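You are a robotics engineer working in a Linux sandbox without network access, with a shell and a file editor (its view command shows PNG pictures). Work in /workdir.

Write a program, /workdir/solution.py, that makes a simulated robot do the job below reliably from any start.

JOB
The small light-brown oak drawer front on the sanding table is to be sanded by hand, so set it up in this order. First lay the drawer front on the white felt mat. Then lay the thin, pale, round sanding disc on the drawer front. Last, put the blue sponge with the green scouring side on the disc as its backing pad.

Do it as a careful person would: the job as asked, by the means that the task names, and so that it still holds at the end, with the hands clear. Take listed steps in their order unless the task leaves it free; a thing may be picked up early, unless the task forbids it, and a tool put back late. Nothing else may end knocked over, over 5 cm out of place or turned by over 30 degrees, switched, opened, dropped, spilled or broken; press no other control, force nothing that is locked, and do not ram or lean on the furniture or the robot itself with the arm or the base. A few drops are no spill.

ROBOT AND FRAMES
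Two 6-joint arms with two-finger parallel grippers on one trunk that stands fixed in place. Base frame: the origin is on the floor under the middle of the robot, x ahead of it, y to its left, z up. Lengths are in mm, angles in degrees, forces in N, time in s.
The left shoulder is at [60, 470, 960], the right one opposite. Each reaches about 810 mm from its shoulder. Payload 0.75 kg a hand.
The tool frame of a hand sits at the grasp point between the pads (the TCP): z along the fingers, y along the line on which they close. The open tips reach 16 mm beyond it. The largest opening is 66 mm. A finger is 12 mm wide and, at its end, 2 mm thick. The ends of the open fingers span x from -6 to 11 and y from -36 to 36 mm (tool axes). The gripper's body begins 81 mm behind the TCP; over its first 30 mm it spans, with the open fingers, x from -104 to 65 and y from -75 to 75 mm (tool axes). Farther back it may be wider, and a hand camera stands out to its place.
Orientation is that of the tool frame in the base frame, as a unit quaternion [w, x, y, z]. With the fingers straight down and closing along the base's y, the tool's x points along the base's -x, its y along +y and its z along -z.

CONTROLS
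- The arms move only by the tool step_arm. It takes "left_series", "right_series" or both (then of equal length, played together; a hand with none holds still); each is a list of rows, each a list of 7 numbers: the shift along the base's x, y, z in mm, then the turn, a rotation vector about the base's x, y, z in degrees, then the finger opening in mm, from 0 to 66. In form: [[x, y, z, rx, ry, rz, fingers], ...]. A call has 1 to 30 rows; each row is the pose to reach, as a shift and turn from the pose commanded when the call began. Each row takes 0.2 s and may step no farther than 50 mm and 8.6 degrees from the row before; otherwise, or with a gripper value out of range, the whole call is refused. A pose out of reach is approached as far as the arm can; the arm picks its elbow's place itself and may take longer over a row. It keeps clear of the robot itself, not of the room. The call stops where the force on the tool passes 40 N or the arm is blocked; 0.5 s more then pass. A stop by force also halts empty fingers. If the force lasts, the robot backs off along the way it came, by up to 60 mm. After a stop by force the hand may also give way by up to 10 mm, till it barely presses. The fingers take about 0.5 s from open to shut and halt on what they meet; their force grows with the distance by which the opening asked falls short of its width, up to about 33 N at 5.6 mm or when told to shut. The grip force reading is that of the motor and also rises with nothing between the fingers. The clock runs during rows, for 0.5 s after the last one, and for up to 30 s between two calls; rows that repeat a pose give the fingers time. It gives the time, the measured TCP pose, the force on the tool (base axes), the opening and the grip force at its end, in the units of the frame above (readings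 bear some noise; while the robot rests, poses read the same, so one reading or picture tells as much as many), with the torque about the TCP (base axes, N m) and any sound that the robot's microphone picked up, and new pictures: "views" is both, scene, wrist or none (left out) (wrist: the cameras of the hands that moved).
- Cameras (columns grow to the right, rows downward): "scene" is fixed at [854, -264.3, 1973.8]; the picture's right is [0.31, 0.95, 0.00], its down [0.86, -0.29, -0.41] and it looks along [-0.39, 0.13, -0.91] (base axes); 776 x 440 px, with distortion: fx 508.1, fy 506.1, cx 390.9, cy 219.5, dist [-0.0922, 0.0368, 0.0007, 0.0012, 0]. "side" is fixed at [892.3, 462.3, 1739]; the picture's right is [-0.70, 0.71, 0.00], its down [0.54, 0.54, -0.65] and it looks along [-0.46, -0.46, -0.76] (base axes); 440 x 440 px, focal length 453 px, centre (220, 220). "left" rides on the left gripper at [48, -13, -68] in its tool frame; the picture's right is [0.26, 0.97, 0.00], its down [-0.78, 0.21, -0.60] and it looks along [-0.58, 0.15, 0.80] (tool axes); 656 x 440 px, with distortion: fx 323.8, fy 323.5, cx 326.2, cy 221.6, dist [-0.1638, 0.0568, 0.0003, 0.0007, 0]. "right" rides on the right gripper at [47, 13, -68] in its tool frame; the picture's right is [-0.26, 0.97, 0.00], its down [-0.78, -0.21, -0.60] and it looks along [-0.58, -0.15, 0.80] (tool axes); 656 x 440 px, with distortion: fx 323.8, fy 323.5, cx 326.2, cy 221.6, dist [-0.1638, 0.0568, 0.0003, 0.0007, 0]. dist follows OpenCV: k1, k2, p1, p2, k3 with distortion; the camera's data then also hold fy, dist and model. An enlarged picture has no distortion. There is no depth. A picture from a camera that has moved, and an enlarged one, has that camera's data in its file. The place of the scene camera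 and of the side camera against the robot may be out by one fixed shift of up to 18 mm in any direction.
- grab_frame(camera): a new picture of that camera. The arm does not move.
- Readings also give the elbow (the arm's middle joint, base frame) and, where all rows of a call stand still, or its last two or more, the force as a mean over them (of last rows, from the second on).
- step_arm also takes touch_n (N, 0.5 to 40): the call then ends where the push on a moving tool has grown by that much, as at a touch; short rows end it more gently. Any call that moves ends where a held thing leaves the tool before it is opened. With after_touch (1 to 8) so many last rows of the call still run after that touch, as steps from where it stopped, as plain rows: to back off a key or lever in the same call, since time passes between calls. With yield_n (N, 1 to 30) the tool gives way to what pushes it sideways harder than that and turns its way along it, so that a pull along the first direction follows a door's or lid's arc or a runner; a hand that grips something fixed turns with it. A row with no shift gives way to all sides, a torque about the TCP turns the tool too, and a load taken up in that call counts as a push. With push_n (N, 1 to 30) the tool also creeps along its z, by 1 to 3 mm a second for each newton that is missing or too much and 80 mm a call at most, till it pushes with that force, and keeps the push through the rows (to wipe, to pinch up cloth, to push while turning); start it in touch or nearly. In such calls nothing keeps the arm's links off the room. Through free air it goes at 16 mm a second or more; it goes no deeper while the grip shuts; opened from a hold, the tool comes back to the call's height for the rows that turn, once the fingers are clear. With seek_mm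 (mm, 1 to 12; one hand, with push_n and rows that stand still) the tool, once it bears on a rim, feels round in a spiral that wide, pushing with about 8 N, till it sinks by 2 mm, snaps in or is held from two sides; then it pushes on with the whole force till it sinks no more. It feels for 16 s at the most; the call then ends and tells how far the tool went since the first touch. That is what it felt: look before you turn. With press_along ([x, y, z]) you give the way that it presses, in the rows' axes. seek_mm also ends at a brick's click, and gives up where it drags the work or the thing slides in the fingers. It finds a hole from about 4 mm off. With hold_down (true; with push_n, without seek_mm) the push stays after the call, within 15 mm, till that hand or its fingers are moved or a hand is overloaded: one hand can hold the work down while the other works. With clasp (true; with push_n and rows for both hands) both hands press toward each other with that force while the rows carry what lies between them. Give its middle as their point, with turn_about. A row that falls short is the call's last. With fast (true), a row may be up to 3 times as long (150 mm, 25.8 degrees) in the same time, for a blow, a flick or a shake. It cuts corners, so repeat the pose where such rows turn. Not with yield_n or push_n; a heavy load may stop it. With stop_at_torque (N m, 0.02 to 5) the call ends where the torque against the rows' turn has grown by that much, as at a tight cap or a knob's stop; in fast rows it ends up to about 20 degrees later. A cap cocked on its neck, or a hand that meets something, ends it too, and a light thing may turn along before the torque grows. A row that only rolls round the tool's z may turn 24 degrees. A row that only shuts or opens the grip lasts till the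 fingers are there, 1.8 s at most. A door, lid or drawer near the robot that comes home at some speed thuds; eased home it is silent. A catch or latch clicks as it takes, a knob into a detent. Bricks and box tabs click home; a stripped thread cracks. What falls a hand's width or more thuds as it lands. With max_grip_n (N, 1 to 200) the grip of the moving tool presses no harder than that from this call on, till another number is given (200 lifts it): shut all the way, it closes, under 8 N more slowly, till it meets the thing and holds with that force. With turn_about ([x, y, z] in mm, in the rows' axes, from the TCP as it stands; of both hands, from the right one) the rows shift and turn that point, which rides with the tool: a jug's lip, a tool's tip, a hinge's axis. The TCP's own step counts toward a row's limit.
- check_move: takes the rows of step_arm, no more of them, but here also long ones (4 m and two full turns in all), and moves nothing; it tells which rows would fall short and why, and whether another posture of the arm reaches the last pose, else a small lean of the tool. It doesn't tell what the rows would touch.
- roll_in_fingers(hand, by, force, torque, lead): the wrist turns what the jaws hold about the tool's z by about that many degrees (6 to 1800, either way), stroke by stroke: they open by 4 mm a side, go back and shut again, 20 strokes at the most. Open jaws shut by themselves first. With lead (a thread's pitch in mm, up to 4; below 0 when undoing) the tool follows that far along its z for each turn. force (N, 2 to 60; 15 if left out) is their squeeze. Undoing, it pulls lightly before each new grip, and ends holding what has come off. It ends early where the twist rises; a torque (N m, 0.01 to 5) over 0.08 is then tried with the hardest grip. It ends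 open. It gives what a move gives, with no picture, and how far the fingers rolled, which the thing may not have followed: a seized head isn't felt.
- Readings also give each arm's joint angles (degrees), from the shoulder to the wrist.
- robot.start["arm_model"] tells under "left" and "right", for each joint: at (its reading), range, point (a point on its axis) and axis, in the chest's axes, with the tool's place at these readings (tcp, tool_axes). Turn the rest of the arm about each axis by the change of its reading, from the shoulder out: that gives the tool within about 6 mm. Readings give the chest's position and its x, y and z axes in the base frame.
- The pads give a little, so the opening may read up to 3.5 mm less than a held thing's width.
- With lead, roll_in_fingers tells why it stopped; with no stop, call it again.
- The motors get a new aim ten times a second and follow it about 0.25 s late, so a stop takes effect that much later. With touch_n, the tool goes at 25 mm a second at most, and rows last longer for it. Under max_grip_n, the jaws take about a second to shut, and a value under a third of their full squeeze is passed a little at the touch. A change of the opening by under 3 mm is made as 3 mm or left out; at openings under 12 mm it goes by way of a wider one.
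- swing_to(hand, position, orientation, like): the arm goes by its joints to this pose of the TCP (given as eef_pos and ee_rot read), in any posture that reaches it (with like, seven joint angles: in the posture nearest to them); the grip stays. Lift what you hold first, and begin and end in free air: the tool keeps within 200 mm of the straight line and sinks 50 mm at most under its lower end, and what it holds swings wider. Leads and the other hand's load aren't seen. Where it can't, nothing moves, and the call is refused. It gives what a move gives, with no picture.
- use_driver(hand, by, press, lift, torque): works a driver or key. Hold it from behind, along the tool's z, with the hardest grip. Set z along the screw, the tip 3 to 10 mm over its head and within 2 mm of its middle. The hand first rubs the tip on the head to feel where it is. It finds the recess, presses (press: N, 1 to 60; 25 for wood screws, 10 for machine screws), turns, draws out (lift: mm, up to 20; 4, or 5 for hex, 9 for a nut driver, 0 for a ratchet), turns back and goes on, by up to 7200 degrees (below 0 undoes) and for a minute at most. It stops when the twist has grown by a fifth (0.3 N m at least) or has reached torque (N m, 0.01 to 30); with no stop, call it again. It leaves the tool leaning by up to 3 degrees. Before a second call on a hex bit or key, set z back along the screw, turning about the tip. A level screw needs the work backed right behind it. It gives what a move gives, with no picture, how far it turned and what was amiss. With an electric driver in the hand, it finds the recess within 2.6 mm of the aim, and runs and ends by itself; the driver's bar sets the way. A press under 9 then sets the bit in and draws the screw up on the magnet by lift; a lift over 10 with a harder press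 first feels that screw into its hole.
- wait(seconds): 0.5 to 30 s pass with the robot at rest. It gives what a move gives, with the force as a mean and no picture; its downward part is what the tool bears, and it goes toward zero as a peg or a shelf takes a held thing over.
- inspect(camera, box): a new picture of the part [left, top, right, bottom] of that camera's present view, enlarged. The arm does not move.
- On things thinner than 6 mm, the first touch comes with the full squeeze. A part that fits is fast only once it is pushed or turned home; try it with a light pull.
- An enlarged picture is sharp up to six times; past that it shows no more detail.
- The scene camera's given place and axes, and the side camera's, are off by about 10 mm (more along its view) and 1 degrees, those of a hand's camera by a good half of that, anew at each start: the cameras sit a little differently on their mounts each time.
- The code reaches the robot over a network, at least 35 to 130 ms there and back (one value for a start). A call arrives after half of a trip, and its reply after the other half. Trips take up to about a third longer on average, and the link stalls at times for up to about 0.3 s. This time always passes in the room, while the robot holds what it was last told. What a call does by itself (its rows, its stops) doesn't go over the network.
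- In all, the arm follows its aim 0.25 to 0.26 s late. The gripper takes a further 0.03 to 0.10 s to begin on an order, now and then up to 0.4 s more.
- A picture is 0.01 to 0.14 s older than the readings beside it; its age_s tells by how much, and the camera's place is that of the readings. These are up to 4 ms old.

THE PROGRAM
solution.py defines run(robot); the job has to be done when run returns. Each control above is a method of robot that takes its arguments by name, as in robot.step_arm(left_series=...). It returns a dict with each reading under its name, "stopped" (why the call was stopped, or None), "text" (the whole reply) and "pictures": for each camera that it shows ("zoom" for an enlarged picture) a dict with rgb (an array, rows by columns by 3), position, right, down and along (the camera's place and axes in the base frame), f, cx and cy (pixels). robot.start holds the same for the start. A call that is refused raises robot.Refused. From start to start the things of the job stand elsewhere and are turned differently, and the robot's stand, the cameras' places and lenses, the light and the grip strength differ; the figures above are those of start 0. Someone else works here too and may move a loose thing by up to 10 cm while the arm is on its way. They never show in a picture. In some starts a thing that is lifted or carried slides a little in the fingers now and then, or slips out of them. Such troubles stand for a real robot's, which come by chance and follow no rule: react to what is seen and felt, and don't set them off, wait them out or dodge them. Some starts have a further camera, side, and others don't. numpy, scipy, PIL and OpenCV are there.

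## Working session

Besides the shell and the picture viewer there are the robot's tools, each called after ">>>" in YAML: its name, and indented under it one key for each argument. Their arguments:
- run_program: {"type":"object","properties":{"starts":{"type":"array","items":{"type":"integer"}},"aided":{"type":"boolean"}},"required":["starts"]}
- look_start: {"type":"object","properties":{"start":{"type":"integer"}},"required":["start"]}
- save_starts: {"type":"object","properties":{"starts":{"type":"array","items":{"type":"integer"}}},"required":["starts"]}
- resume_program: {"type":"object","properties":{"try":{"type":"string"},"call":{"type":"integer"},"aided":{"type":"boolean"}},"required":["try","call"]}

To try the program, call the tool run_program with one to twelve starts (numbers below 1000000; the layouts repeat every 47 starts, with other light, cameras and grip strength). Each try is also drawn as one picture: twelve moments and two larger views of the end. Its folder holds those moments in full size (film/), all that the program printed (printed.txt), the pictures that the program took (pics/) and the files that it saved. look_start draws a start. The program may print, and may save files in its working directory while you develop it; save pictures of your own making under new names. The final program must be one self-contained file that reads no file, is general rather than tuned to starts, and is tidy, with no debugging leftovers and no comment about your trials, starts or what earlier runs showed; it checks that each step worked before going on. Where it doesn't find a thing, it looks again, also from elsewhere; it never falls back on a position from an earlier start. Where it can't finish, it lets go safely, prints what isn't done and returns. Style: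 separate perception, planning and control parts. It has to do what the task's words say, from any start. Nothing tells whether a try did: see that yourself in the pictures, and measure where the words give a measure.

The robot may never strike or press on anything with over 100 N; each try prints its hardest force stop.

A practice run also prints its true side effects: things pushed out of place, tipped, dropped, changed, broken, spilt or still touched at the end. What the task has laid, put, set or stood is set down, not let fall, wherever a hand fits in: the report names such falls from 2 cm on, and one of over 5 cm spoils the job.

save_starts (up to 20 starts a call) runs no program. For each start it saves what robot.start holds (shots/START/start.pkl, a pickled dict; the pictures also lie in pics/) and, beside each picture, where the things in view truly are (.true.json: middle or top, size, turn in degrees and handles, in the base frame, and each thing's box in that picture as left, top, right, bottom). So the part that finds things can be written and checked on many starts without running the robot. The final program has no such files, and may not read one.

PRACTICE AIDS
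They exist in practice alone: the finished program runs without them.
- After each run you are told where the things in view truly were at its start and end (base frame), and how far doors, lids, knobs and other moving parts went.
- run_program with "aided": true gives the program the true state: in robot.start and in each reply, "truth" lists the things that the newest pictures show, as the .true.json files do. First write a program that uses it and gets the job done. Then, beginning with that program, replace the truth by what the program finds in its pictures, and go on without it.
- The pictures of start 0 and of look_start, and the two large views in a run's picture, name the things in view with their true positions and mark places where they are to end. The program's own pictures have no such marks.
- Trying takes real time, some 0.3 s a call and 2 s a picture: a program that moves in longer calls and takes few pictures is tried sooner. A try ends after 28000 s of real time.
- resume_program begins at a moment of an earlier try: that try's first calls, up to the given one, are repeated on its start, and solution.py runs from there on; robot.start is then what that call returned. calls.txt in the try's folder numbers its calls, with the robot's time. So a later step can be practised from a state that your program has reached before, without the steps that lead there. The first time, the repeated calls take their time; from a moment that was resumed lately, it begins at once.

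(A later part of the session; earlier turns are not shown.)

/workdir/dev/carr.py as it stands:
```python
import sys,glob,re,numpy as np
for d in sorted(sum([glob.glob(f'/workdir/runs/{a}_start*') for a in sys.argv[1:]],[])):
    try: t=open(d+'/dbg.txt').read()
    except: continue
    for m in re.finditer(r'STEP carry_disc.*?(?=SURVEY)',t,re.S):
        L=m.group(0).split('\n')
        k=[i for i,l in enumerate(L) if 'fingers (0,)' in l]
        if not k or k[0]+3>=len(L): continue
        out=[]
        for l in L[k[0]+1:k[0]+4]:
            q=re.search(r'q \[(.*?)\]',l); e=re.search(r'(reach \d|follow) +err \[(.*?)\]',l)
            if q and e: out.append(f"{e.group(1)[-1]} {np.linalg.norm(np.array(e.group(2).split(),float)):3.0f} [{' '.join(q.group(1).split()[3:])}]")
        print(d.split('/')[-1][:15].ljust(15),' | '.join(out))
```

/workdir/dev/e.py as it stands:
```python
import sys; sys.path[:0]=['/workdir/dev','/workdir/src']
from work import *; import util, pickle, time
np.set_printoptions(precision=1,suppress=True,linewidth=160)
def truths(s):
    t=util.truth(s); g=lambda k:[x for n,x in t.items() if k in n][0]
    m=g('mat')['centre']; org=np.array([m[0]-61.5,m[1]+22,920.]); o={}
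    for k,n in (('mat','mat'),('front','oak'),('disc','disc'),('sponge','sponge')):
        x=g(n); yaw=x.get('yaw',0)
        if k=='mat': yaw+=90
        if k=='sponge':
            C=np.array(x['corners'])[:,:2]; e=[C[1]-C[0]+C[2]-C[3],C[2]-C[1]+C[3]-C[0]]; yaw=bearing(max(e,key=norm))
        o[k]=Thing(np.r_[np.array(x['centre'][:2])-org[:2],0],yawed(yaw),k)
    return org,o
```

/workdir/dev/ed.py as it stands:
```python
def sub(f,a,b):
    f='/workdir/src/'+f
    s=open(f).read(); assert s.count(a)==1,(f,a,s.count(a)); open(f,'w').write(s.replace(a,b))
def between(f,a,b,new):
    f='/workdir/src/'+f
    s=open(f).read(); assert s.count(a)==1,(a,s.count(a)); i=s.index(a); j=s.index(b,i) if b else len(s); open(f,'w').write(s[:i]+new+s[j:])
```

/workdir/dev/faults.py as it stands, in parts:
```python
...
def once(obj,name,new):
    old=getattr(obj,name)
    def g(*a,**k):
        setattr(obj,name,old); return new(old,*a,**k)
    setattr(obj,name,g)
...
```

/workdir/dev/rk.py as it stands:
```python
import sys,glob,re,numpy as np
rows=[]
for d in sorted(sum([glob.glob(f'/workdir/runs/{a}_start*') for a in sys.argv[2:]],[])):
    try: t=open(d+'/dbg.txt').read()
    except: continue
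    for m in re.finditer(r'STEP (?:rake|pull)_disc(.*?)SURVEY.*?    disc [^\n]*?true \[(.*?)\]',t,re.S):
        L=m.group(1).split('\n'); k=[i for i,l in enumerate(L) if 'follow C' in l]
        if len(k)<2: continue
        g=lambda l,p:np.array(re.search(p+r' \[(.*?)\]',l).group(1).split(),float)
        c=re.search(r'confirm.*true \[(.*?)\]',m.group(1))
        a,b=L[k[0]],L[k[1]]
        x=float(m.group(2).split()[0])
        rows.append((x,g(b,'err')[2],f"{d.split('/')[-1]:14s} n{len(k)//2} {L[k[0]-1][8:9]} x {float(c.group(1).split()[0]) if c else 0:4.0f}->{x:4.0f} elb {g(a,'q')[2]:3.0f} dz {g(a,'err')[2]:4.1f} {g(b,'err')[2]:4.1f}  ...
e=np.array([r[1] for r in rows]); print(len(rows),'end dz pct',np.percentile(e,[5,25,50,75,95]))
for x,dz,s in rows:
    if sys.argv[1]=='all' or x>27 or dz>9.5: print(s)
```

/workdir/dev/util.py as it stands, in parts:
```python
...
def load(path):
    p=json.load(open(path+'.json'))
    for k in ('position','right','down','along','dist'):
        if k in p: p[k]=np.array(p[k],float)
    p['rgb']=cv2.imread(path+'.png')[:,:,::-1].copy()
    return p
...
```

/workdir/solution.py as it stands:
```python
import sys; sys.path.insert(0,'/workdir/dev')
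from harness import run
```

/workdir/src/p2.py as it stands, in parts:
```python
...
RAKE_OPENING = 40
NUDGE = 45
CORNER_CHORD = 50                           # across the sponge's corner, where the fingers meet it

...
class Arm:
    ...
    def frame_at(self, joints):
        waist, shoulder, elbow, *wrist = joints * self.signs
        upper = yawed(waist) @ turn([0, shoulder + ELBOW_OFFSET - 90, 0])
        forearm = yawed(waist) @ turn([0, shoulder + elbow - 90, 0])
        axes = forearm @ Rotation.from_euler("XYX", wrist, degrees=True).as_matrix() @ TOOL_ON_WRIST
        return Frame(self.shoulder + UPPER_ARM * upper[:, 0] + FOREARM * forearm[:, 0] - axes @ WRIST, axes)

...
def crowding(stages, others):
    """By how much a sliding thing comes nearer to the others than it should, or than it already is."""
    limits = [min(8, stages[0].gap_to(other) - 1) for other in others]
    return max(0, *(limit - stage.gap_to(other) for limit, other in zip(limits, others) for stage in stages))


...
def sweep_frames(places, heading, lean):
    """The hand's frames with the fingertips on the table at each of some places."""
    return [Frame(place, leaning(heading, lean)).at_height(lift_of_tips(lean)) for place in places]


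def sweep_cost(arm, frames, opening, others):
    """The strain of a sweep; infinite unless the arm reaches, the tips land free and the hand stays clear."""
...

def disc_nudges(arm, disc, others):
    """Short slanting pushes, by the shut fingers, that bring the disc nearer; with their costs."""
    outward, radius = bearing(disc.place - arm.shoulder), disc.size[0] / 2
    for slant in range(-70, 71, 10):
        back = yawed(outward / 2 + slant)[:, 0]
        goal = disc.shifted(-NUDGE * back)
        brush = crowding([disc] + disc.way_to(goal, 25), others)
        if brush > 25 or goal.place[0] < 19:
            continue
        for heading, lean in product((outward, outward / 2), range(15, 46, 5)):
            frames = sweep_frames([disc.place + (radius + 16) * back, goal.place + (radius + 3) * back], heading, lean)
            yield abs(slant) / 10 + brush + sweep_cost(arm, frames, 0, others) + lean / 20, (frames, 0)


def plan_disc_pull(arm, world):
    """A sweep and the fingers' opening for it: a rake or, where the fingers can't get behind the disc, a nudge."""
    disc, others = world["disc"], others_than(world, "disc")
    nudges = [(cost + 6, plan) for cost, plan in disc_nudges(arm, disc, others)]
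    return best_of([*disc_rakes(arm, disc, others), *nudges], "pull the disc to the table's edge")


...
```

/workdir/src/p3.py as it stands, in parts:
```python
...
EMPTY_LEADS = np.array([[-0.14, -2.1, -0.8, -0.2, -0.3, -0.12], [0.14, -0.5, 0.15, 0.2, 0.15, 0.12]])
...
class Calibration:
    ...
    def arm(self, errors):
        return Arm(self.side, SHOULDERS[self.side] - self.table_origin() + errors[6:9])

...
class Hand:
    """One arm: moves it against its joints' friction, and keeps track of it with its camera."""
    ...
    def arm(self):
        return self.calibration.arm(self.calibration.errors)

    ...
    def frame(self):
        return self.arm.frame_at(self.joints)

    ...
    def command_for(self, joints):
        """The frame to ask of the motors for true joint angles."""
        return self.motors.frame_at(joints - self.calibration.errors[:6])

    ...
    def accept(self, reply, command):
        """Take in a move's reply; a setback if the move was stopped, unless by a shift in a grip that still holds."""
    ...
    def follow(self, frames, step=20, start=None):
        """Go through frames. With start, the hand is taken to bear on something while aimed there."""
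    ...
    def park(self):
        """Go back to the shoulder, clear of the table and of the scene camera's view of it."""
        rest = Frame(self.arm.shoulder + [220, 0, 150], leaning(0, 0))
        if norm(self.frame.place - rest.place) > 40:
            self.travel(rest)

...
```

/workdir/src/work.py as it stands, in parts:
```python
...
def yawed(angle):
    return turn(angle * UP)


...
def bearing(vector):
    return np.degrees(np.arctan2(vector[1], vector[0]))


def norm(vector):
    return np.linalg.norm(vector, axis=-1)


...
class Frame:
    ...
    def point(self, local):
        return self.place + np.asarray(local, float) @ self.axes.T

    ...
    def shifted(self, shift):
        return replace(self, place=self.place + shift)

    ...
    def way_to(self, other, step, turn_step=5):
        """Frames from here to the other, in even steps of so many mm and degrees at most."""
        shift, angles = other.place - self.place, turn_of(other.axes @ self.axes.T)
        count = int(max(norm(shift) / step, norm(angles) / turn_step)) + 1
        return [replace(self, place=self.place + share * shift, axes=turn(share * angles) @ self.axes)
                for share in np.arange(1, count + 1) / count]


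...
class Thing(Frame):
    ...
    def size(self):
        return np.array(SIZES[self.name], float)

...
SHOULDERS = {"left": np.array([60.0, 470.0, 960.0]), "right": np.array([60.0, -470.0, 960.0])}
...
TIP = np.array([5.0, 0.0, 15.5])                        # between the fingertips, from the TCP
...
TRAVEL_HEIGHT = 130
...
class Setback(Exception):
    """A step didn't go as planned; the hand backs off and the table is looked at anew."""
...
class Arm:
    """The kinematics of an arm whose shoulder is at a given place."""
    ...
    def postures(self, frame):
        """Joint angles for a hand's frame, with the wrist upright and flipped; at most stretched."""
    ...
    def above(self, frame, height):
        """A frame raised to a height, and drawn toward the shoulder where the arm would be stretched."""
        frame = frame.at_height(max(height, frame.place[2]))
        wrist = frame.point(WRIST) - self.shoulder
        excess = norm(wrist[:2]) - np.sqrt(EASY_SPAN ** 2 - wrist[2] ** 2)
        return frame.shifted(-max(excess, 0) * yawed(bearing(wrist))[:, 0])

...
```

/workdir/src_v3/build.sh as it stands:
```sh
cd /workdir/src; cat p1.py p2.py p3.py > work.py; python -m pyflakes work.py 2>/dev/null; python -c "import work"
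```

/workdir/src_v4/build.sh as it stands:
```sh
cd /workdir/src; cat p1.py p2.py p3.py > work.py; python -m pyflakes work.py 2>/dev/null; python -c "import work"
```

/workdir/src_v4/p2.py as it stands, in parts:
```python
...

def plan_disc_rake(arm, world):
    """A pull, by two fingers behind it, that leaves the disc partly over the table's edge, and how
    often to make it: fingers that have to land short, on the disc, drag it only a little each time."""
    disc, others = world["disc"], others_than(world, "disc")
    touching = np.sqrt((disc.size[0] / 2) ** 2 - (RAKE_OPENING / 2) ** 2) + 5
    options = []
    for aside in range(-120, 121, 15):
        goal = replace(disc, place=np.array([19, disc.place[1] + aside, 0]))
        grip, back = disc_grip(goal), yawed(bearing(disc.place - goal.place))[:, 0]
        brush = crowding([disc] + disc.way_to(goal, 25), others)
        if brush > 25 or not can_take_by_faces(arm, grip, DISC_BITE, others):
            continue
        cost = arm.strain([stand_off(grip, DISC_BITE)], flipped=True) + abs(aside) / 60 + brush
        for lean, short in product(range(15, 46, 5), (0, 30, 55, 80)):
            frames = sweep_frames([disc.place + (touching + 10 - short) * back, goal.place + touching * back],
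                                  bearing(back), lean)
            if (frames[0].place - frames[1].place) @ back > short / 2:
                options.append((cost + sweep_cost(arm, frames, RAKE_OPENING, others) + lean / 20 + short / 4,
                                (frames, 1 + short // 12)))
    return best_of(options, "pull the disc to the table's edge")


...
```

```bash
cd /workdir; PYTHONPATH=/workdir/dev:$PYTHONPATH python - <<'EOF'
from ed import *
between('p2.py','def disc_nudges(arm, disc, others):','def plan_disc_pull(','''def disc_nudges(arm, disc, others):
    """Short slanting pushes, by the shut fingers, that bring the disc nearer; with their costs."""
    outward, radius = bearing(disc.place - arm.shoulder), disc.size[0] / 2
    for slant, length in product(range(-70, 71, 10), (45, 25)):
        back = yawed(outward / 2 + slant)[:, 0]
        goal = disc.shifted(-length * back)
        brush = crowding([disc] + disc.way_to(goal, 25), others)
        if brush > 25 or goal.place[0] < 19:
            continue
        cost = abs(slant) / 10 + (45 - length) / 8 + brush
        for heading, lean in product((outward, outward / 2), range(15, 46, 5)):
            frames = sweep_frames([disc.place + (radius + 16) * back, goal.place + (radius + 3) * back], heading, lean)
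            yield cost + sweep_cost(arm, frames, 0, others) + lean / 20, (frames, 0)


''')
sub('p2.py','NUDGE = 45\n','')
EOF
sh src/build.sh; cd dev; sed -i 's/plan_disc_rake/plan_disc_pull/' faults.py; time python mc2.py 10; sed -n 1,70p faults.py | cut -c1-170
```

```text
9 0 [173.5 146. ] n-33R sp [109.5 377. ]
13 1 [144.1 129.5] n43n32n21n10n-0 FAIL sp [191.5 372. ]
13 5 [149.6 123.8] n43n42n31n30n19n8LOOP sp [191.5 372. ]
13 8 [175.2 176.6] n56n44n33n22n11n-20LOOP sp [191.5 372. ]
36 9 [181.9 170.1] n53n31n20n9n-2RLOOP sp [ 63.5 419. ]
38 0 [147.5 215. ] n17R sp [ 87.5 423. ]
38 3 [185.6 150.6]  FAIL sp [ 87.5 423. ]
40 0 [156.5 226. ] n27R sp [168.5 379. ]
40 6 [173.6 170. ] n55n44n33n32n21n-0LOOP sp [168.5 379. ]
[(('base', 0, False), 43), (('base', 1, False), 3), (('moved', 0, False), 361), (('moved', 0, True), 1), (('moved', 1, False), 32), (('moved', 2, False), 6), (('moved', 3, False), 6), (('moved', 4, False), 3), (('moved', 5, True), 2), (('moved', 6, True), 3)]
Counter({(-70, 24, 0, 24): 26, (-70, 24, 0, 27): 8, (-70, 24, 0, 18): 5, (-70, 24, 0, 15): 3, (-60, 24, 0, 21): 2, (-70, 24, 0, 21): 2})
"""Faults injected in practice, to exercise the recoveries."""
import json, numpy as np, work
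from work import *
def which(start):
    K=json.load(open('/workdir/dev/startkeys.json')); v=np.r_[start['left_eef_pos'],start['right_eef_pos']]
    s=min(K,key=lambda k:norm(np.array(K[k])-v))
    return json.load(open('/workdir/dev/faults.json')).get(s) if norm(np.array(K[s])-v)<3 else None
def once(obj,name,new):
    old=getattr(obj,name)
    def g(*a,**k):
        setattr(obj,name,old); return new(old,*a,**k)
    setattr(obj,name,g)
def install(R,dbg):
    F=which(R.start)
    dbg('FAULTS',F)
    for f in F or []:
        kind=f[0]
        if kind=='disc_dy':
            def p(old,arm,world,grip,f=f):
                w=dict(world); w['front']=w['front'].shifted([0,f[1],0]); return old(arm,w,grip)
            once(work,'plan_disc_carry',p)
        if kind=='sponge_off':
            def p(old,arm,world,f=f):
                w=dict(world); w['disc']=w['disc'].shifted([f[1],f[2],0]); return old(arm,w)
            once(work,'plan_sponge_grips',p)
        if kind=='short':
            sc=work.sweep_cost; n=[0]
            def p(old,arm,world,f=f):
                d=world['disc']; work.sweep_cost=lambda a,fr,o,ot: sc(a,fr,o,ot) if norm((fr[0].place-d.place)[:2])<f[1] else np.inf
                try: return old(arm,world)
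                finally: work.sweep_cost=sc
            once(work,'plan_disc_pull',p)
        if kind=='blind':
            old=Overhead.find; left=[f[2]]
            def find(o,name,others,f=f,old=old,left=left):
                if name==f[1] and left[0]>0: left[0]-=1; return None
                return old(o,name,others)
            Overhead.find=find
        if kind=='drop':   # ['drop', name, y relative to the mat at which it slips out]
            oldsend=Hand.send; armed=[True]
            step={'front':'carry_front','disc':'carry_disc','sponge':'put_sponge'}[f[1]]
            def send(h,commands,finger_step=66,f=f,oldsend=oldsend,armed=armed,step=step):
                if not(armed[0] and R.step==step and h.holding and h.asked_opening<15): return oldsend(h,commands,finger_step)
                off=h.frame.place-h.command.place
                ys=[(c.place+off)[1]+22 for c in commands]
                hit=[i for i,y in enumerate(ys) if (y>f[2] if f[1]=='front' else y<f[2])]
                if not hit: return oldsend(h,commands,finger_step)
                armed[0]=False; oldsend(h,commands[:hit[0]+1]); was=h.asked_opening
                dbg('DROP',f,h.frame.place)
                h.asked_opening={'front':66,'disc':40,'sponge':66}[f[1]]
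                down=h.command.shifted(UP*{'front':-18,'disc':-5,'sponge':0}[f[1]]); back=down.shifted(-h.command.axes[:,2]*{'front':80,'disc':70,'sponge':0}[f[1]])
                oldsend(h,[down]*3+[back]*4)
                if f[1]=='sponge': oldsend(h,[h.command.shifted(15*UP)]*2)
                h.asked_opening=was; oldsend(h,[h.command]*4)
                h.accept(dict(R.last,stopped='the held thing left the tool'),h.command)
            Hand.send=send
real	1m12.890s
user	2m22.572s
sys	0m0.118s
```

>>> run_program:
  starts: [38,40,9,37,85,87,103,84,89,132]
  aided: true

```text
start 38: the program ran to its end; ended at 204 s after 203 calls; force stops 0; side effects: none; picture: runs/037_start38/film.png
truly, at the start (base frame, mm): oak drawer front middle [616.0, -287.0, 930.0], turned -165.0 degrees; clean filter mat middle [560.0, -65.0, 924.0], turned -90.0 degrees; new P240 sanding disc middle [646.0, 172.0, 921.0], turned -166.0 degrees; sponge middle [586.0, 380.0, 936.0]
truly, at the end (base frame, mm): oak drawer front middle [561.0, -69.0, 936.0], turned 179.0 degrees; clean filter mat middle [560.0, -65.0, 923.0], turned -90.0 degrees; new P240 sanding disc middle [560.0, -69.0, 947.0], turned 122.0 degrees; sponge middle [559.0, -70.0, 965.0]
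truly, parts that move: fan filter louvre turns from 0 (shut) to 80 (open) degrees: -0 at the start, -0 to -0 on the way, -0 at the end; sander switch slides from 0 (shut) to 10 (open) mm: 0 at the start, 0 to 0 on the way, 0 at the end
Setback: the front isn't where it was
Setback: it found no way there; nothing moved
Done.

start 40: the program ran to its end; ended at 179 s after 175 calls; force stops 0; side effects: none; picture: runs/037_start40/film.png
truly, at the start (base frame, mm): oak drawer front middle [607.0, -303.0, 930.0], turned 160.0 degrees; clean filter mat middle [560.0, -65.0, 924.0], turned -90.0 degrees; new P240 sanding disc middle [655.0, 183.0, 921.0], turned 148.0 degrees; sponge middle [667.0, 336.0, 936.0]
truly, at the end (base frame, mm): oak drawer front middle [560.0, -66.0, 936.0], turned 179.0 degrees; clean filter mat middle [559.0, -65.0, 923.0], turned -90.0 degrees; new P240 sanding disc middle [558.0, -64.0, 948.0], turned 80.0 degrees; sponge middle [556.0, -66.0, 965.0]
truly, parts that move: fan filter louvre turns from 0 (shut) to 80 (open) degrees: -0 at the start, -0 to -0 on the way, -0 at the end; sander switch slides from 0 (shut) to 10 (open) mm: 0 at the start, 0 to 0 on the way, 0 at the end
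Done.

start 9: the program ran to its end; ended at 173 s after 176 calls; force stops 0; side effects: none; picture: runs/037_start9/film.png
truly, at the start (base frame, mm): oak drawer front middle [574.0, -212.0, 930.0], turned 92.0 degrees; clean filter mat middle [510.0, 35.0, 924.0], turned -90.0 degrees; new P240 sanding disc middle [622.0, 203.0, 921.0], turned 92.0 degrees; sponge middle [558.0, 434.0, 936.0]; emergency stop middle [688.0, -791.0, 870.0], slid to 0.0 (shut 0.0, open 6.0); zone selector middle [670.0, -826.0, 859.0], turned to 0.0 degrees (shut 0.0, open 90.0); vacuum selector middle [628.0, -887.0, 855.0], turned to 0.0 degrees (shut 0.0, open 60.0); yellow reset button middle [650.0, -859.0, 853.0], slid to -0.0 (shut 0.0, open 4.0); red stop button middle [610.0, -918.0, 849.0], slid to -0.0 (shut 0.0, open 4.0); green start button middle [590.0, -949.0, 847.0], slid to -0.0 (shut 0.0, open 4.0)
truly, at the end (base frame, mm): oak drawer front middle [511.0, 35.0, 936.0], turned 180.0 degrees; clean filter mat middle [510.0, 35.0, 923.0], turned -90.0 degrees; new P240 sanding disc middle [511.0, 33.0, 947.0], turned 30.0 degrees; sponge middle [512.0, 30.0, 965.0]
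truly, parts that move: emergency stop slides from 0 (shut) to 6 (open) mm: 0 at the start, 0 to 0 on the way, 0 at the end; zone selector turns from 0 (shut) to 90 (open) degrees: 0 at the start, 0 to 0 on the way, 0 at the end; vacuum selector turns from 0 (shut) to 60 (open) degrees: 0 at the start, 0 to 0 on the way, 0 at the end; yellow reset button slides from 0 (shut) to 4 (open) mm: -0 at the start, -0 to -0 on the way, -0 at the end; red stop button slides from 0 (shut) to 4 (open) mm: -0 at the start, -0 to -0 on the way, -0 at the end; green start button slides from 0 (shut) to 4 (open) mm: -0 at the start, -0 to -0 on the way, -0 at the end; fan filter louvre turns from 0 (shut) to 80 (open) degrees: -0 at the start, -0 to -0 on the way, -0 at the end; sander switch slides from 0 (shut) to 10 (open) mm: 0 at the start, 0 to 0 on the way, 0 at the end
Done.

start 37: the program ran to its end; ended at 172 s after 170 calls; force stops 0; side effects: none; picture: runs/037_start37/film.png
truly, at the start (base frame, mm): oak drawer front middle [535.0, -334.0, 930.0], turned 169.0 degrees; clean filter mat middle [460.0, -115.0, 924.0], turned -90.0 degrees; new P240 sanding disc middle [479.0, 173.0, 921.0], turned 54.0 degrees; sponge middle [561.0, 397.0, 936.0]; emergency stop middle [638.0, -941.0, 870.0], slid to 0.0 (shut 0.0, open 6.0)
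truly, at the end (base frame, mm): oak drawer front middle [459.0, -113.0, 936.0], turned -180.0 degrees; clean filter mat middle [460.0, -114.0, 923.0], turned -90.0 degrees; new P240 sanding disc middle [458.0, -112.0, 948.0], turned -22.0 degrees; sponge middle [457.0, -109.0, 965.0]
truly, parts that move: emergency stop slides from 0 (shut) to 6 (open) mm: 0 at the start, 0 to 0 on the way, 0 at the end; fan filter louvre turns from 0 (shut) to 80 (open) degrees: -0 at the start, -0 to -0 on the way, -0 at the end; sander switch slides from 0 (shut) to 10 (open) mm: 0 at the start, 0 to 0 on the way, 0 at the end
Setback: the front isn't where it was
Done.

start 85: the program ran to its end; ended at 177 s after 162 calls; force stops 0; side effects: none; picture: runs/037_start85/film.png
truly, at the start (base frame, mm): oak drawer front middle [616.0, -287.0, 930.0], turned -165.0 degrees; clean filter mat middle [560.0, -65.0, 924.0], turned -90.0 degrees; new P240 sanding disc middle [646.0, 172.0, 921.0], turned -166.0 degrees; sponge middle [586.0, 380.0, 936.0]
truly, at the end (base frame, mm): oak drawer front middle [557.0, -61.0, 936.0], turned -179.0 degrees; clean filter mat middle [560.0, -64.0, 923.0], turned -90.0 degrees; new P240 sanding disc middle [553.0, -63.0, 947.0], turned 126.0 degrees; sponge middle [548.0, -61.0, 965.0]
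truly, parts that move: fan filter louvre turns from 0 (shut) to 80 (open) degrees: -0 at the start, -0 to -0 on the way, -0 at the end; sander switch slides from 0 (shut) to 10 (open) mm: 0 at the start, 0 to 0 on the way, 0 at the end
Done.

start 87: the program ran to its end; ended at 186 s after 189 calls; force stops 0; side effects: none; picture: runs/037_start87/film.png
truly, at the start (base frame, mm): oak drawer front middle [607.0, -303.0, 930.0], turned 160.0 degrees; clean filter mat middle [560.0, -65.0, 924.0], turned -90.0 degrees; new P240 sanding disc middle [655.0, 183.0, 921.0], turned 148.0 degrees; sponge middle [667.0, 336.0, 936.0]
truly, at the end (base frame, mm): oak drawer front middle [561.0, -67.0, 936.0], turned 179.0 degrees; clean filter mat middle [560.0, -64.0, 923.0], turned -90.0 degrees; new P240 sanding disc middle [559.0, -71.0, 947.0], turned 78.0 degrees; sponge middle [556.0, -65.0, 965.0]
truly, parts that move: fan filter louvre turns from 0 (shut) to 80 (open) degrees: -0 at the start, -0 to -0 on the way, -0 at the end; sander switch slides from 0 (shut) to 10 (open) mm: 0 at the start, 0 to 0 on the way, 0 at the end
Setback: the front isn't where it was
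Done.

start 103: the program ran to its end; ended at 174 s after 173 calls; force stops 0; side effects: none; picture: runs/037_start103/film.png
truly, at the start (base frame, mm): oak drawer front middle [574.0, -212.0, 930.0], turned 92.0 degrees; clean filter mat middle [510.0, 35.0, 924.0], turned -90.0 degrees; new P240 sanding disc middle [622.0, 203.0, 921.0], turned 92.0 degrees; sponge middle [558.0, 434.0, 936.0]; emergency stop middle [688.0, -791.0, 870.0], slid to 0.0 (shut 0.0, open 6.0); zone selector middle [670.0, -826.0, 859.0], turned to 0.0 degrees (shut 0.0, open 90.0); vacuum selector middle [628.0, -887.0, 855.0], turned to 0.0 degrees (shut 0.0, open 60.0); yellow reset button middle [650.0, -859.0, 853.0], slid to -0.0 (shut 0.0, open 4.0)
truly, at the end (base frame, mm): oak drawer front middle [509.0, 33.0, 936.0], turned -180.0 degrees; clean filter mat middle [510.0, 35.0, 923.0], turned -90.0 degrees; new P240 sanding disc middle [504.0, 38.0, 947.0], turned 28.0 degrees; sponge middle [508.0, 33.0, 965.0]
truly, parts that move: emergency stop slides from 0 (shut) to 6 (open) mm: 0 at the start, 0 to 0 on the way, 0 at the end; zone selector turns from 0 (shut) to 90 (open) degrees: 0 at the start, 0 to 0 on the way, 0 at the end; vacuum selector turns from 0 (shut) to 60 (open) degrees: 0 at the start, 0 to 0 on the way, 0 at the end; yellow reset button slides from 0 (shut) to 4 (open) mm: -0 at the start, -0 to -0 on the way, -0 at the end; fan filter louvre turns from 0 (shut) to 80 (open) degrees: -0 at the start, -0 to -0 on the way, -0 at the end; sander switch slides from 0 (shut) to 10 (open) mm: 0 at the start, 0 to 0 on the way, 0 at the end
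Done.

start 84: the program ran to its end; ended at 152 s after 154 calls; force stops 0; side effects: none; picture: runs/037_start84/film.png
truly, at the start (base frame, mm): oak drawer front middle [535.0, -334.0, 930.0], turned 169.0 degrees; clean filter mat middle [460.0, -115.0, 924.0], turned -90.0 degrees; new P240 sanding disc middle [479.0, 173.0, 921.0], turned 54.0 degrees; sponge middle [561.0, 397.0, 936.0]; emergency stop middle [638.0, -941.0, 870.0], slid to 0.0 (shut 0.0, open 6.0)
truly, at the end (base frame, mm): oak drawer front middle [459.0, -117.0, 936.0], turned 179.0 degrees; clean filter mat middle [460.0, -115.0, 923.0], turned -90.0 degrees; new P240 sanding disc middle [462.0, -120.0, 947.0], turned -18.0 degrees; sponge middle [460.0, -123.0, 965.0]
truly, parts that move: emergency stop slides from 0 (shut) to 6 (open) mm: 0 at the start, 0 to 0 on the way, 0 at the end; fan filter louvre turns from 0 (shut) to 80 (open) degrees: -0 at the start, -0 to -0 on the way, -0 at the end; sander switch slides from 0 (shut) to 10 (open) mm: 0 at the start, 0 to 0 on the way, 0 at the end
Done.

start 89: the program ran to its end; ended at 164 s after 160 calls; force stops 0; side effects: none; picture: runs/037_start89/film.png
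truly, at the start (base frame, mm): oak drawer front middle [617.0, -310.0, 930.0], turned 167.0 degrees; clean filter mat middle [560.0, -65.0, 924.0], turned -90.0 degrees; new P240 sanding disc middle [570.0, 86.0, 921.0], turned -90.0 degrees; sponge middle [557.0, 326.0, 936.0]
truly, at the end (base frame, mm): oak drawer front middle [563.0, -67.0, 936.0], turned 179.0 degrees; clean filter mat middle [560.0, -65.0, 923.0], turned -90.0 degrees; new P240 sanding disc middle [562.0, -69.0, 947.0], turned -160.0 degrees; sponge middle [564.0, -62.0, 965.0]
truly, parts that move: fan filter louvre turns from 0 (shut) to 80 (open) degrees: -0 at the start, -0 to -0 on the way, -0 at the end
Setback: the front isn't where it was
Done.

start 132: the program ran to its end; ended at 190 s after 190 calls; force stops 0; side effects: none; picture: runs/037_start132/film.png
truly, at the start (base frame, mm): oak drawer front middle [616.0, -287.0, 930.0], turned -165.0 degrees; clean filter mat middle [560.0, -65.0, 924.0], turned -90.0 degrees; new P240 sanding disc middle [646.0, 172.0, 921.0], turned -166.0 degrees; sponge middle [586.0, 380.0, 936.0]
truly, at the end (base frame, mm): oak drawer front middle [560.0, -66.0, 936.0], turned 180.0 degrees; clean filter mat middle [560.0, -64.0, 923.0], turned -90.0 degrees; new P240 sanding disc middle [557.0, -63.0, 947.0], turned 124.0 degrees; sponge middle [559.0, -58.0, 965.0]
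truly, parts that move: fan filter louvre turns from 0 (shut) to 80 (open) degrees: -0 at the start, -0 to -0 on the way, -0 at the end; sander switch slides from 0 (shut) to 10 (open) mm: 0 at the start, 0 to 0 on the way, 0 at the end
Setback: the front isn't where it was
Done.
```

```bash
cd /workdir/dev; python summ.py 037 | grep -v "isn't where" | cut -c1-170; python carr.py 037; python rk.py all 037 | cut -c1-100; grep -B7 "found no way" ../runs/037_start38/dbg.txt | cut -c1-150
```

```text
037_start9 drag_front carry_front pull_disc pull_disc carry_disc put_sponge | f-m [1. 0.] d-f [ 0. -2.] s-d [ 1. -3.] z [16. 27. 45.]
037_start37 drag_front drag_front carry_front pull_disc carry_disc put_sponge | f-m [-1.  1.] d-f [-1.  1.] s-d [-1.  3.] z [16. 28. 45.]
037_start38 drag_front drag_front carry_front pull_disc pull_disc carry_disc put_sponge | f-m [ 1. -4.] d-f [-1.  0.] s-d [-1. -1.] z [16. 27. 45.]
      #159 Setback: it found no way there; nothing moved
037_start40 drag_front carry_front pull_disc pull_disc carry_disc put_sponge | f-m [ 1. -1.] d-f [-2.  2.] s-d [-2. -2.] z [16. 28. 45.]
037_start84 drag_front carry_front pull_disc carry_disc put_sponge | f-m [-1. -2.] d-f [ 3. -3.] s-d [-2. -3.] z [16. 27. 45.]
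037_start85 drag_front carry_front pull_disc pull_disc carry_disc put_sponge | f-m [-3.  3.] d-f [-4. -2.] s-d [-5.  2.] z [16. 27. 45.]
037_start87 drag_front drag_front carry_front pull_disc pull_disc carry_disc put_sponge | f-m [ 1. -3.] d-f [-2. -4.] s-d [-3.  6.] z [16. 27. 45.]
037_start89 drag_front drag_front carry_front pull_disc carry_disc put_sponge | f-m [ 3. -2.] d-f [-1. -2.] s-d [2. 7.] z [16. 27. 45.]
      #138 STOP stopped in row 2 (left hand): the held thing left 
037_start103 drag_front carry_front pull_disc pull_disc carry_disc put_sponge | f-m [-1. -2.] d-f [-5.  5.] s-d [ 4. -5.] z [16. 27. 45.]
037_start132 drag_front drag_front carry_front pull_disc pull_disc carry_disc put_sponge | f-m [ 0. -2.] d-f [-3.  3.] s-d [2. 5.] z [16. 27. 45.]
037_start103    1   3 [60 -75 -114] | w   4 [-83 -22 -18] | 2   1 [-83 -22 -17]
037_start132    1   2 [58 -68 -120] | w   9 [-114 -33 12] | 2   1 [-115 -33 14]
037_start37     1   2 [70 -78 -119] | w   7 [-109 -21 11] | 3   1 [-109 -20 12]
037_start38     1   2 [57 -69 -119] | w   3 [-114 -33 14] | 1   1 [-116 -33 15]
037_start40     1   2 [57 -69 -118] | w   6 [-115 -32 13] | 1   2 [-115 -32 15]
037_start84     1   1 [71 -79 -120] | w   8 [-110 -20 12] | 2   1 [-109 -20 11]
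037_start85     1   2 [57 -69 -119] | w   7 [-112 -33 11] | 2   2 [-113 -32 11]
037_start87     1   2 [57 -70 -118] | w   2 [-115 -32 14] | 1   1 [-116 -32 15]
037_start89     2   1 [66 -68 -129] | w   3 [-118 -34 17] | 1   3 [-118 -34 17]
037_start9      1   1 [60 -75 -114] | w   4 [-83 -22 -18] | 1   1 [-85 -22 -16]
17 end dz pct [7.6 7.7 8.  8.4 8.9]
037_start103   n1 1 x  174-> 138 elb  55 dz  6.6  7.6 F [12 -6 14] [ 18 -11   3]
037_start103   n1 1 x  138->  22 elb  58 dz  6.8  8.0 F [ 5 -5 13] [14 -8  4]
037_start132   n1 1 x  148-> 112 elb  43 dz  7.7  7.9 F [16 -7 14] [23 -7  3]
037_start132   n1 1 x  112->  24 elb  48 dz  8.1  8.9 F [13 -8 13] [ 16 -10   3]
037_start37    n1 1 x   80->  24 elb  62 dz  7.8  7.9 F [ 8 -6 18] [ 20 -11   7]
037_start38    n1 1 x  148-> 118 elb  48 dz  7.6  7.7 F [22 -8  7] [24 -7  4]
037_start38    n1 1 x  118->  24 elb  42 dz  7.9  8.9 F [ 5 -3 10] [16 -9  2]
037_start40    n1 1 x  156-> 124 elb  49 dz  7.8  7.6 F [14 -4 14] [25 -5  5]
037_start40    n1 1 x  124->  22 elb  44 dz  6.3  8.3 F [-8  5 11] [ 18 -10   2]
037_start84    n1 1 x   80->  24 elb  55 dz  7.8  8.1 F [ 11 -10  20] [ 20 -12   7]
037_start85    n1 1 x  148-> 120 elb  50 dz  7.3  7.7 F [12 -4 15] [24 -5  4]
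037_start85    n1 1 x  120->  24 elb  42 dz  7.4  8.8 F [ 3  0 10] [18 -9  3]
037_start87    n1 1 x  156-> 126 elb  48 dz  7.3  7.6 F [16 -5 14] [26 -5  5]
037_start87    n1 1 x  126->  24 elb  43 dz  6.4  8.3 F [13 -8 16] [ 17 -11   1]
037_start89    n1 1 x   72->  22 elb  42 dz  7.8  8.4 F [10 -7 15] [ 19 -14   4]
037_start9     n1 2 x  174-> 136 elb  55 dz  7.0  8.6 F [10 -6 12] [ 18 -11   0]
037_start9     n1 2 x  136->  20 elb  59 dz  7.3  7.8 F [ 0 -2  9] [14 -9  2]
  reach 3 err [-0.  -0.6 -2.1] #152 t145.7 l tip [50.5  2.8 79.2] op 1.0 gf 33.5 F [ 15 -12  -1] q [  38   40   61 -117  -33   16]
  follow C err [ 0.1  0.8 -0.1] #153 t146.9 l tip [50.7  3.6 69.2] op 1.0 gf 32.4 F [-5  4  5] q [  38   41   63 -115  -32   13]
  let_go (16,) #154 t148.1 l tip [50.9  4.4 65.2] op 16.1 gf 0.1 F [-3  3 -1] q [  38   41   63 -115  -32   14]
  follow   err [-1.  -0.9 -2.3] #155 t151.3 l tip [33.8 45.7 37.2] op 15.7 gf 0.0 F [ 15 -12  -3] q [ 35  35  79 -97 -32  -8]
  let_go (30, 66) #156 t152.5 l tip [34.4 45.7 44.7] op 29.7 gf 0.1 F [3 1 4] q [ 35  35  79 -96 -32  -9]
  follow   err [-0.1  0.1 -5. ] #157 t154.1 l tip [20.1 83.4 32.1] op 29.7 gf 0.2 F [ 15 -11  -5] q [ 32  30  89 -92 -34 -17]
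  follow   err [ 1.1  1.  -2.3] #158 t155.5 l tip [ 21.3  84.4 127.7] op 29.7 gf 0.1 F [-1  0 -8] q [  32   23   81 -112  -37    8]
PRINT #159 Setback: it found no way there; nothing moved
```

```bash
cd /workdir/dev; grep -A2 "found no way" ../runs/037_start38/dbg.txt | cut -c1-150; grep -l "found no way" ../runs/*/printed.txt | wc -l; cat > sw.py <<'EOF'
from e import *
import glob
rows=[]
for d in sorted(sum([glob.glob(f'/workdir/runs/{a}_start*') for a in sys.argv[1:]],[])):
    L=pickle.load(open(d+'/log.pkl','rb')); prev=None
    for n,k,kw,r in L['calls']:
        if k=='swing_to' and prev is not None:
            s=kw['hand']; a=np.delete(prev[s+'_joint angles'],2); b=np.delete(r[s+'_joint angles'],2); like=np.delete(kw['like'],2)
            arm=Arm(s,SHOULDERS[s]); P=np.array([arm.frame_at(a+(b-a)*t).point(-TIP) for t in np.linspace(0,1,21)])
            u=(P[-1]-P[0]); t=np.clip((P-P[0])@u/(u@u),0,1); dev=norm(P-P[0]-t[:,None]*u).max(); sink=min(P[0,2],P[-1,2])-P[:,2].min()
            rows.append((dev,sink,abs(b-like).max(),f"{d.split('/')[-1]} #{n} dt {r['t']-prev['t']:.1f} {a.round().astype(int)}->{b.round().astype(int)}"))
        if 'left_joint angles' in r: prev=r
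X=np.array([r[:3] for r in rows]); print(len(X),np.percentile(X,[50,90,99,100],axis=0))
for r in sorted(rows,reverse=True)[:7]: print(np.round(r[:3]),r[3])
for r in sorted(rows,key=lambda r:-r[1])[:3]: print(np.round(r[:3]),r[3])
EOF
python sw.py 033 034 036 037 | cut -c1-170
```

```text
PRINT #159 Setback: it found no way there; nothing moved
  travel #160 t159.6 l tip [-209.2  501.6  200.3] op 29.7 gf 0.1 F [11 -1  7] q [  0 -24 101   0 102   0] 
  confirm #166 front [ 60.8 -25.5   5.5] yaw -1.1 exp [ 59.5 -24.5   5.5] 0.82 28.0 true [ 62.5 -26. ] z[ 5. 26.] yaw 179.0 tilt 0
1
556 [[ 43.1   0.    1.6]
 [163.    0.    3.9]
 [256.7  16.1   4.9]
 [265.8  21.8   5.2]]
[266.   0.   3.] 037_start89 #124 dt 3.9 [  32   25   78 -116  -36    9]->[  0 -25 101  -1 105  -3]
[265.   0.   4.] 036_start40 #151 dt 3.7 [  35   23   81 -118  -37   11]->[  1 -26 101  -4 102   0]
[261.   0.   4.] 037_start87 #152 dt 3.5 [  35   22   82 -117  -36   11]->[  1 -24 101  -4 102   0]
[260.   0.   5.] 034_start1426 #135 dt 3.5 [  42   20   86 -120  -29   15]->[  2 -24 102  -5 102   0]
[258.   0.   2.] 037_start132 #153 dt 3.7 [  31   23   81 -112  -36    9]->[  0 -24 100   2 104  -1]
[257.   0.   5.] 037_start40 #137 dt 3.5 [  34   21   84 -116  -36    9]->[  2 -24 101  -5 102   1]
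[257.   0.   1.] 036_start38 #217 dt 3.8 [  32   22   82 -110  -36    7]->[  0 -24 101   1 104  -1]
[29. 22.  1.] 034_start1418 #32 dt 3.6 [  0 -24 101   1 103   0]->[  0 -18 151   1 -45 -90]
[32. 20.  1.] 034_start1426 #49 dt 3.7 [  0 -24 100  -1 102   2]->[  5 -16 151   8 -47 -94]
[75. 19.  1.] 033_start965 #12 dt 3.6 [26 21 57 -2 97 26]->[  16   -9  145   20  -48 -104]
```

```bash
cd /workdir; PYTHONPATH=/workdir/dev:$PYTHONPATH python - <<'EOF'
from ed import *
between('p3.py','    def travel(self, frame, flipped=False):','    def park(self):','''    def swing(self, joints):
        target = self.command_for(joints + self.leads.mean(axis=0))
        *xyz, w = Rotation.from_matrix(target.axes).as_quat().tolist()
        self.accept(self.robot.swing_to(hand=self.side, position=target.point(-TIP).tolist(), orientation=[w, *xyz],
                                        like=np.insert(joints, 2, 0).tolist()), target)

    def travel(self, frame, flipped=False):
        """Rise, then swing to well over a frame; in two halves if the whole swing is too wide."""
        if self.frame.place[2] < TRAVEL_HEIGHT - 15:
            self.follow([self.arm.above(self.frame, TRAVEL_HEIGHT)], 30)
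        self.leads = EMPTY_LEADS.copy()
        joints = self.arm.postures(self.arm.above(frame, TRAVEL_HEIGHT))[int(flipped)]
        try:
            self.swing(joints)
        except self.robot.Refused:
            self.swing((self.joints + joints) / 2)
            self.swing(joints)

''')
EOF
sh src/build.sh; awk 'length>120{print FILENAME": "FNR": "length": "$0}' src/work.py
cat >> dev/faults.py <<'EOF'
        if kind=='refuse':
            def swing(h,joints,old=Hand.swing):
                if abs(joints-h.joints).max()>110: dbg('REFUSE',h.joints.round(),joints.round()); raise R.Refused('injected')
                old(h,joints); dbg('  swung',h.frame.place,h.joints.round())
            Hand.swing=swing
        if kind=='stall':    # a setback with the disc in the hand, over the front
            def p(old,job,hand,thing,grip): raise Setback('injected')
            def arm_it(old,job,p=p): once(Job,'sight_held',p); return old(job)
            once(Job,'carry_disc',arm_it)
EOF
echo '{"13":[["refuse"]],"27":[["refuse"]],"31":[["stall"]],"8":[["stall"]],"21":[["drop","disc",190]]}' > dev/faults.json
```

```text
(no output)
```

>>> run_program:
  starts: [13,27,31,8,21]
  aided: true

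```text
start 13: the program ran to its end; ended at 139 s after 132 calls; force stops 0; side effects: none; picture: runs/038_start13/film.png
truly, at the start (base frame, mm): oak drawer front middle [590.0, -297.0, 930.0], turned 0.0 degrees; clean filter mat middle [560.0, -65.0, 924.0], turned -90.0 degrees; new P240 sanding disc middle [619.0, 145.0, 921.0], turned -93.0 degrees; sponge middle [690.0, 329.0, 936.0]
truly, at the end (base frame, mm): oak drawer front middle [559.0, -65.0, 937.0], turned 0.0 degrees; clean filter mat middle [560.0, -64.0, 923.0], turned -90.0 degrees; new P240 sanding disc middle [555.0, -65.0, 948.0], turned -164.0 degrees; sponge middle [553.0, -61.0, 965.0]
truly, parts that move: fan filter louvre turns from 0 (shut) to 80 (open) degrees: -0 at the start, -0 to -0 on the way, -0 at the end; sander switch slides from 0 (shut) to 10 (open) mm: 0 at the start, 0 to 0 on the way, 0 at the end
Done.

start 27: the program ran to its end; ended at 154 s after 148 calls; force stops 0; side effects: none; picture: runs/038_start27/film.png
truly, at the start (base frame, mm): oak drawer front middle [507.0, -333.0, 930.0], turned -20.0 degrees; clean filter mat middle [460.0, -115.0, 924.0], turned -90.0 degrees; new P240 sanding disc middle [564.0, 78.0, 921.0], turned 70.0 degrees; sponge middle [522.0, 364.0, 936.0]; emergency stop middle [638.0, -941.0, 870.0], slid to 0.0 (shut 0.0, open 6.0)
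truly, at the end (base frame, mm): oak drawer front middle [460.0, -112.0, 936.0], turned 0.0 degrees; clean filter mat middle [460.0, -115.0, 923.0], turned -90.0 degrees; new P240 sanding disc middle [459.0, -111.0, 947.0], turned -3.0 degrees; sponge middle [458.0, -108.0, 965.0]
truly, parts that move: emergency stop slides from 0 (shut) to 6 (open) mm: 0 at the start, 0 to 0 on the way, 0 at the end; fan filter louvre turns from 0 (shut) to 80 (open) degrees: -0 at the start, -0 to -0 on the way, -0 at the end; sander switch slides from 0 (shut) to 10 (open) mm: 0 at the start, 0 to 0 on the way, 0 at the end
Done.

start 31: the program ran to its end; ended at 174 s after 179 calls; force stops 0; side effects: none; picture: runs/038_start31/film.png
truly, at the start (base frame, mm): oak drawer front middle [548.0, -326.0, 930.0], turned 168.0 degrees; clean filter mat middle [510.0, -65.0, 924.0], turned -90.0 degrees; new P240 sanding disc middle [579.0, 91.0, 921.0], turned -85.0 degrees; sponge middle [636.0, 392.0, 936.0]
truly, at the end (base frame, mm): oak drawer front middle [511.0, -67.0, 936.0], turned 179.0 degrees; clean filter mat middle [510.0, -65.0, 923.0], turned -90.0 degrees; new P240 sanding disc middle [505.0, -55.0, 945.0], turned -160.0 degrees; sponge middle [503.0, -54.0, 963.0]
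truly, parts that move: fan filter louvre turns from 0 (shut) to 80 (open) degrees: -0 at the start, -0 to -0 on the way, -0 at the end; sander switch slides from 0 (shut) to 10 (open) mm: 0 at the start, 0 to 0 on the way, 0 at the end
Setback: the disc isn't where it was
Setback: injected
Done.

start 8: the program ran to its end; ended at 184 s after 177 calls; force stops 0; side effects: none; picture: runs/038_start8/film.png
truly, at the start (base frame, mm): oak drawer front middle [569.0, -362.0, 930.0], turned -156.0 degrees; clean filter mat middle [510.0, -115.0, 924.0], turned -90.0 degrees; new P240 sanding disc middle [501.0, 139.0, 921.0], turned 99.0 degrees; sponge middle [626.0, 270.0, 936.0]
truly, at the end (base frame, mm): oak drawer front middle [509.0, -112.0, 936.0], turned -179.0 degrees; clean filter mat middle [510.0, -115.0, 923.0], turned -90.0 degrees; new P240 sanding disc middle [504.0, -100.0, 945.0], turned 28.0 degrees; sponge middle [506.0, -100.0, 963.0]
truly, parts that move: fan filter louvre turns from 0 (shut) to 80 (open) degrees: -0 at the start, -0 to -0 on the way, -0 at the end; sander switch slides from 0 (shut) to 10 (open) mm: 0 at the start, 0 to 0 on the way, 0 at the end
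Setback: the fingers missed the drawer front's rim
Setback: injected
Done.

start 21: the program ran to its end; ended at 160 s after 161 calls; force stops 0; side effects: none; picture: runs/038_start21/film.png
truly, at the start (base frame, mm): oak drawer front middle [553.0, -326.0, 930.0], turned -143.0 degrees; clean filter mat middle [510.0, -65.0, 924.0], turned -90.0 degrees; new P240 sanding disc middle [602.0, 129.0, 921.0], turned 49.0 degrees; sponge middle [491.0, 407.0, 936.0]
truly, at the end (base frame, mm): oak drawer front middle [510.0, -65.0, 936.0], turned -180.0 degrees; clean filter mat middle [510.0, -65.0, 923.0], turned -90.0 degrees; new P240 sanding disc middle [508.0, -67.0, 947.0], turned -30.0 degrees; sponge middle [506.0, -62.0, 965.0]
truly, parts that move: fan filter louvre turns from 0 (shut) to 80 (open) degrees: -0 at the start, -0 to -0 on the way, -0 at the end; sander switch slides from 0 (shut) to 10 (open) mm: 0 at the start, 0 to 0 on the way, 0 at the end
Done.
```

```bash
cd /workdir/dev; grep -h FAULTS ../runs/038_*/dbg.txt; grep -hE -A2 "REFUSE" ../runs/038_start13/dbg.txt | cut -c1-110 | head -16; grep -E "STEP|DROP" ../runs/038_start21/dbg.txt | tr '\n' ' '; grep -E -B1 "isn't" ../runs/038_start31/dbg.txt | cut -c1-170
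```

```text
FAULTS [['refuse']]
FAULTS [['drop', 'disc', 190]]
FAULTS [['refuse']]
FAULTS [['stall']]
FAULTS [['stall']]
REFUSE [19. 24. 52. -1. 98. 19.] [  3.  -3. 137.   4. -44. -93.]
  swung [ 111.9 -317.4   87.2] [ 11.  12.  94.   1.  27. -36.]
  swung [  36.9 -417.6  127.5] [  3.  -2. 137.   5. -44. -93.]
--
REFUSE [  75.   24.   99.   82.  -78. -147.] [  0. -24. 101.   0. 103.   0.]
  swung [-16.6 -67.  207.5] [ 38.   1. 100.  42.  12. -75.]
  swung [-219.4 -428.9  190.6] [ -0. -24. 101.   0. 102.  -0.]
--
REFUSE [  0. -24. 101.  -0. 103.   0.] [  50.    7.  125.   61.  -62. -131.]
  swung [-16.2 277.9 167.7] [ 25. -10. 112.  31.  21. -66.]
  swung [-17.  273.5 140.7] [  50.    6.  124.   61.  -61. -131.]
--
REFUSE [  33.   21.   84. -111.  -37.    8.] [ -0. -24. 101.  -0. 103.  -0.]
  swung [100.6 458.5 261.2] [ 16.  -1.  92. -56.  33.   4.]
  swung [-216.4  513.3  192.8] [  0. -24. 101.  -0. 103.   0.]
STEP drag_front #10 t7.2 STEP carry_front #30 t24.6 STEP pull_disc #69 t64.3 STEP carry_disc #90 t82.3 DROP ['drop', 'disc', 190] [  4.8 158.4  43.9] STEP put_sponge #132 t129.2   sight False disc [131.  134.2   0. ] yaw -90.0 0.00 0.0 true [144.5 207. ] z[0. 2.] yaw -88.0 tilt 0
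PRINT #81 Setback: the disc isn't where it was
```

```bash
cd /workdir; echo '{}' > dev/faults.json; rm -rf src_v5; cp -r src src_v5; cp src/work.py solution.py; md5sum solution.py
```

```text
60bf17ed432527aa89352b10ecf251d2  solution.py
```

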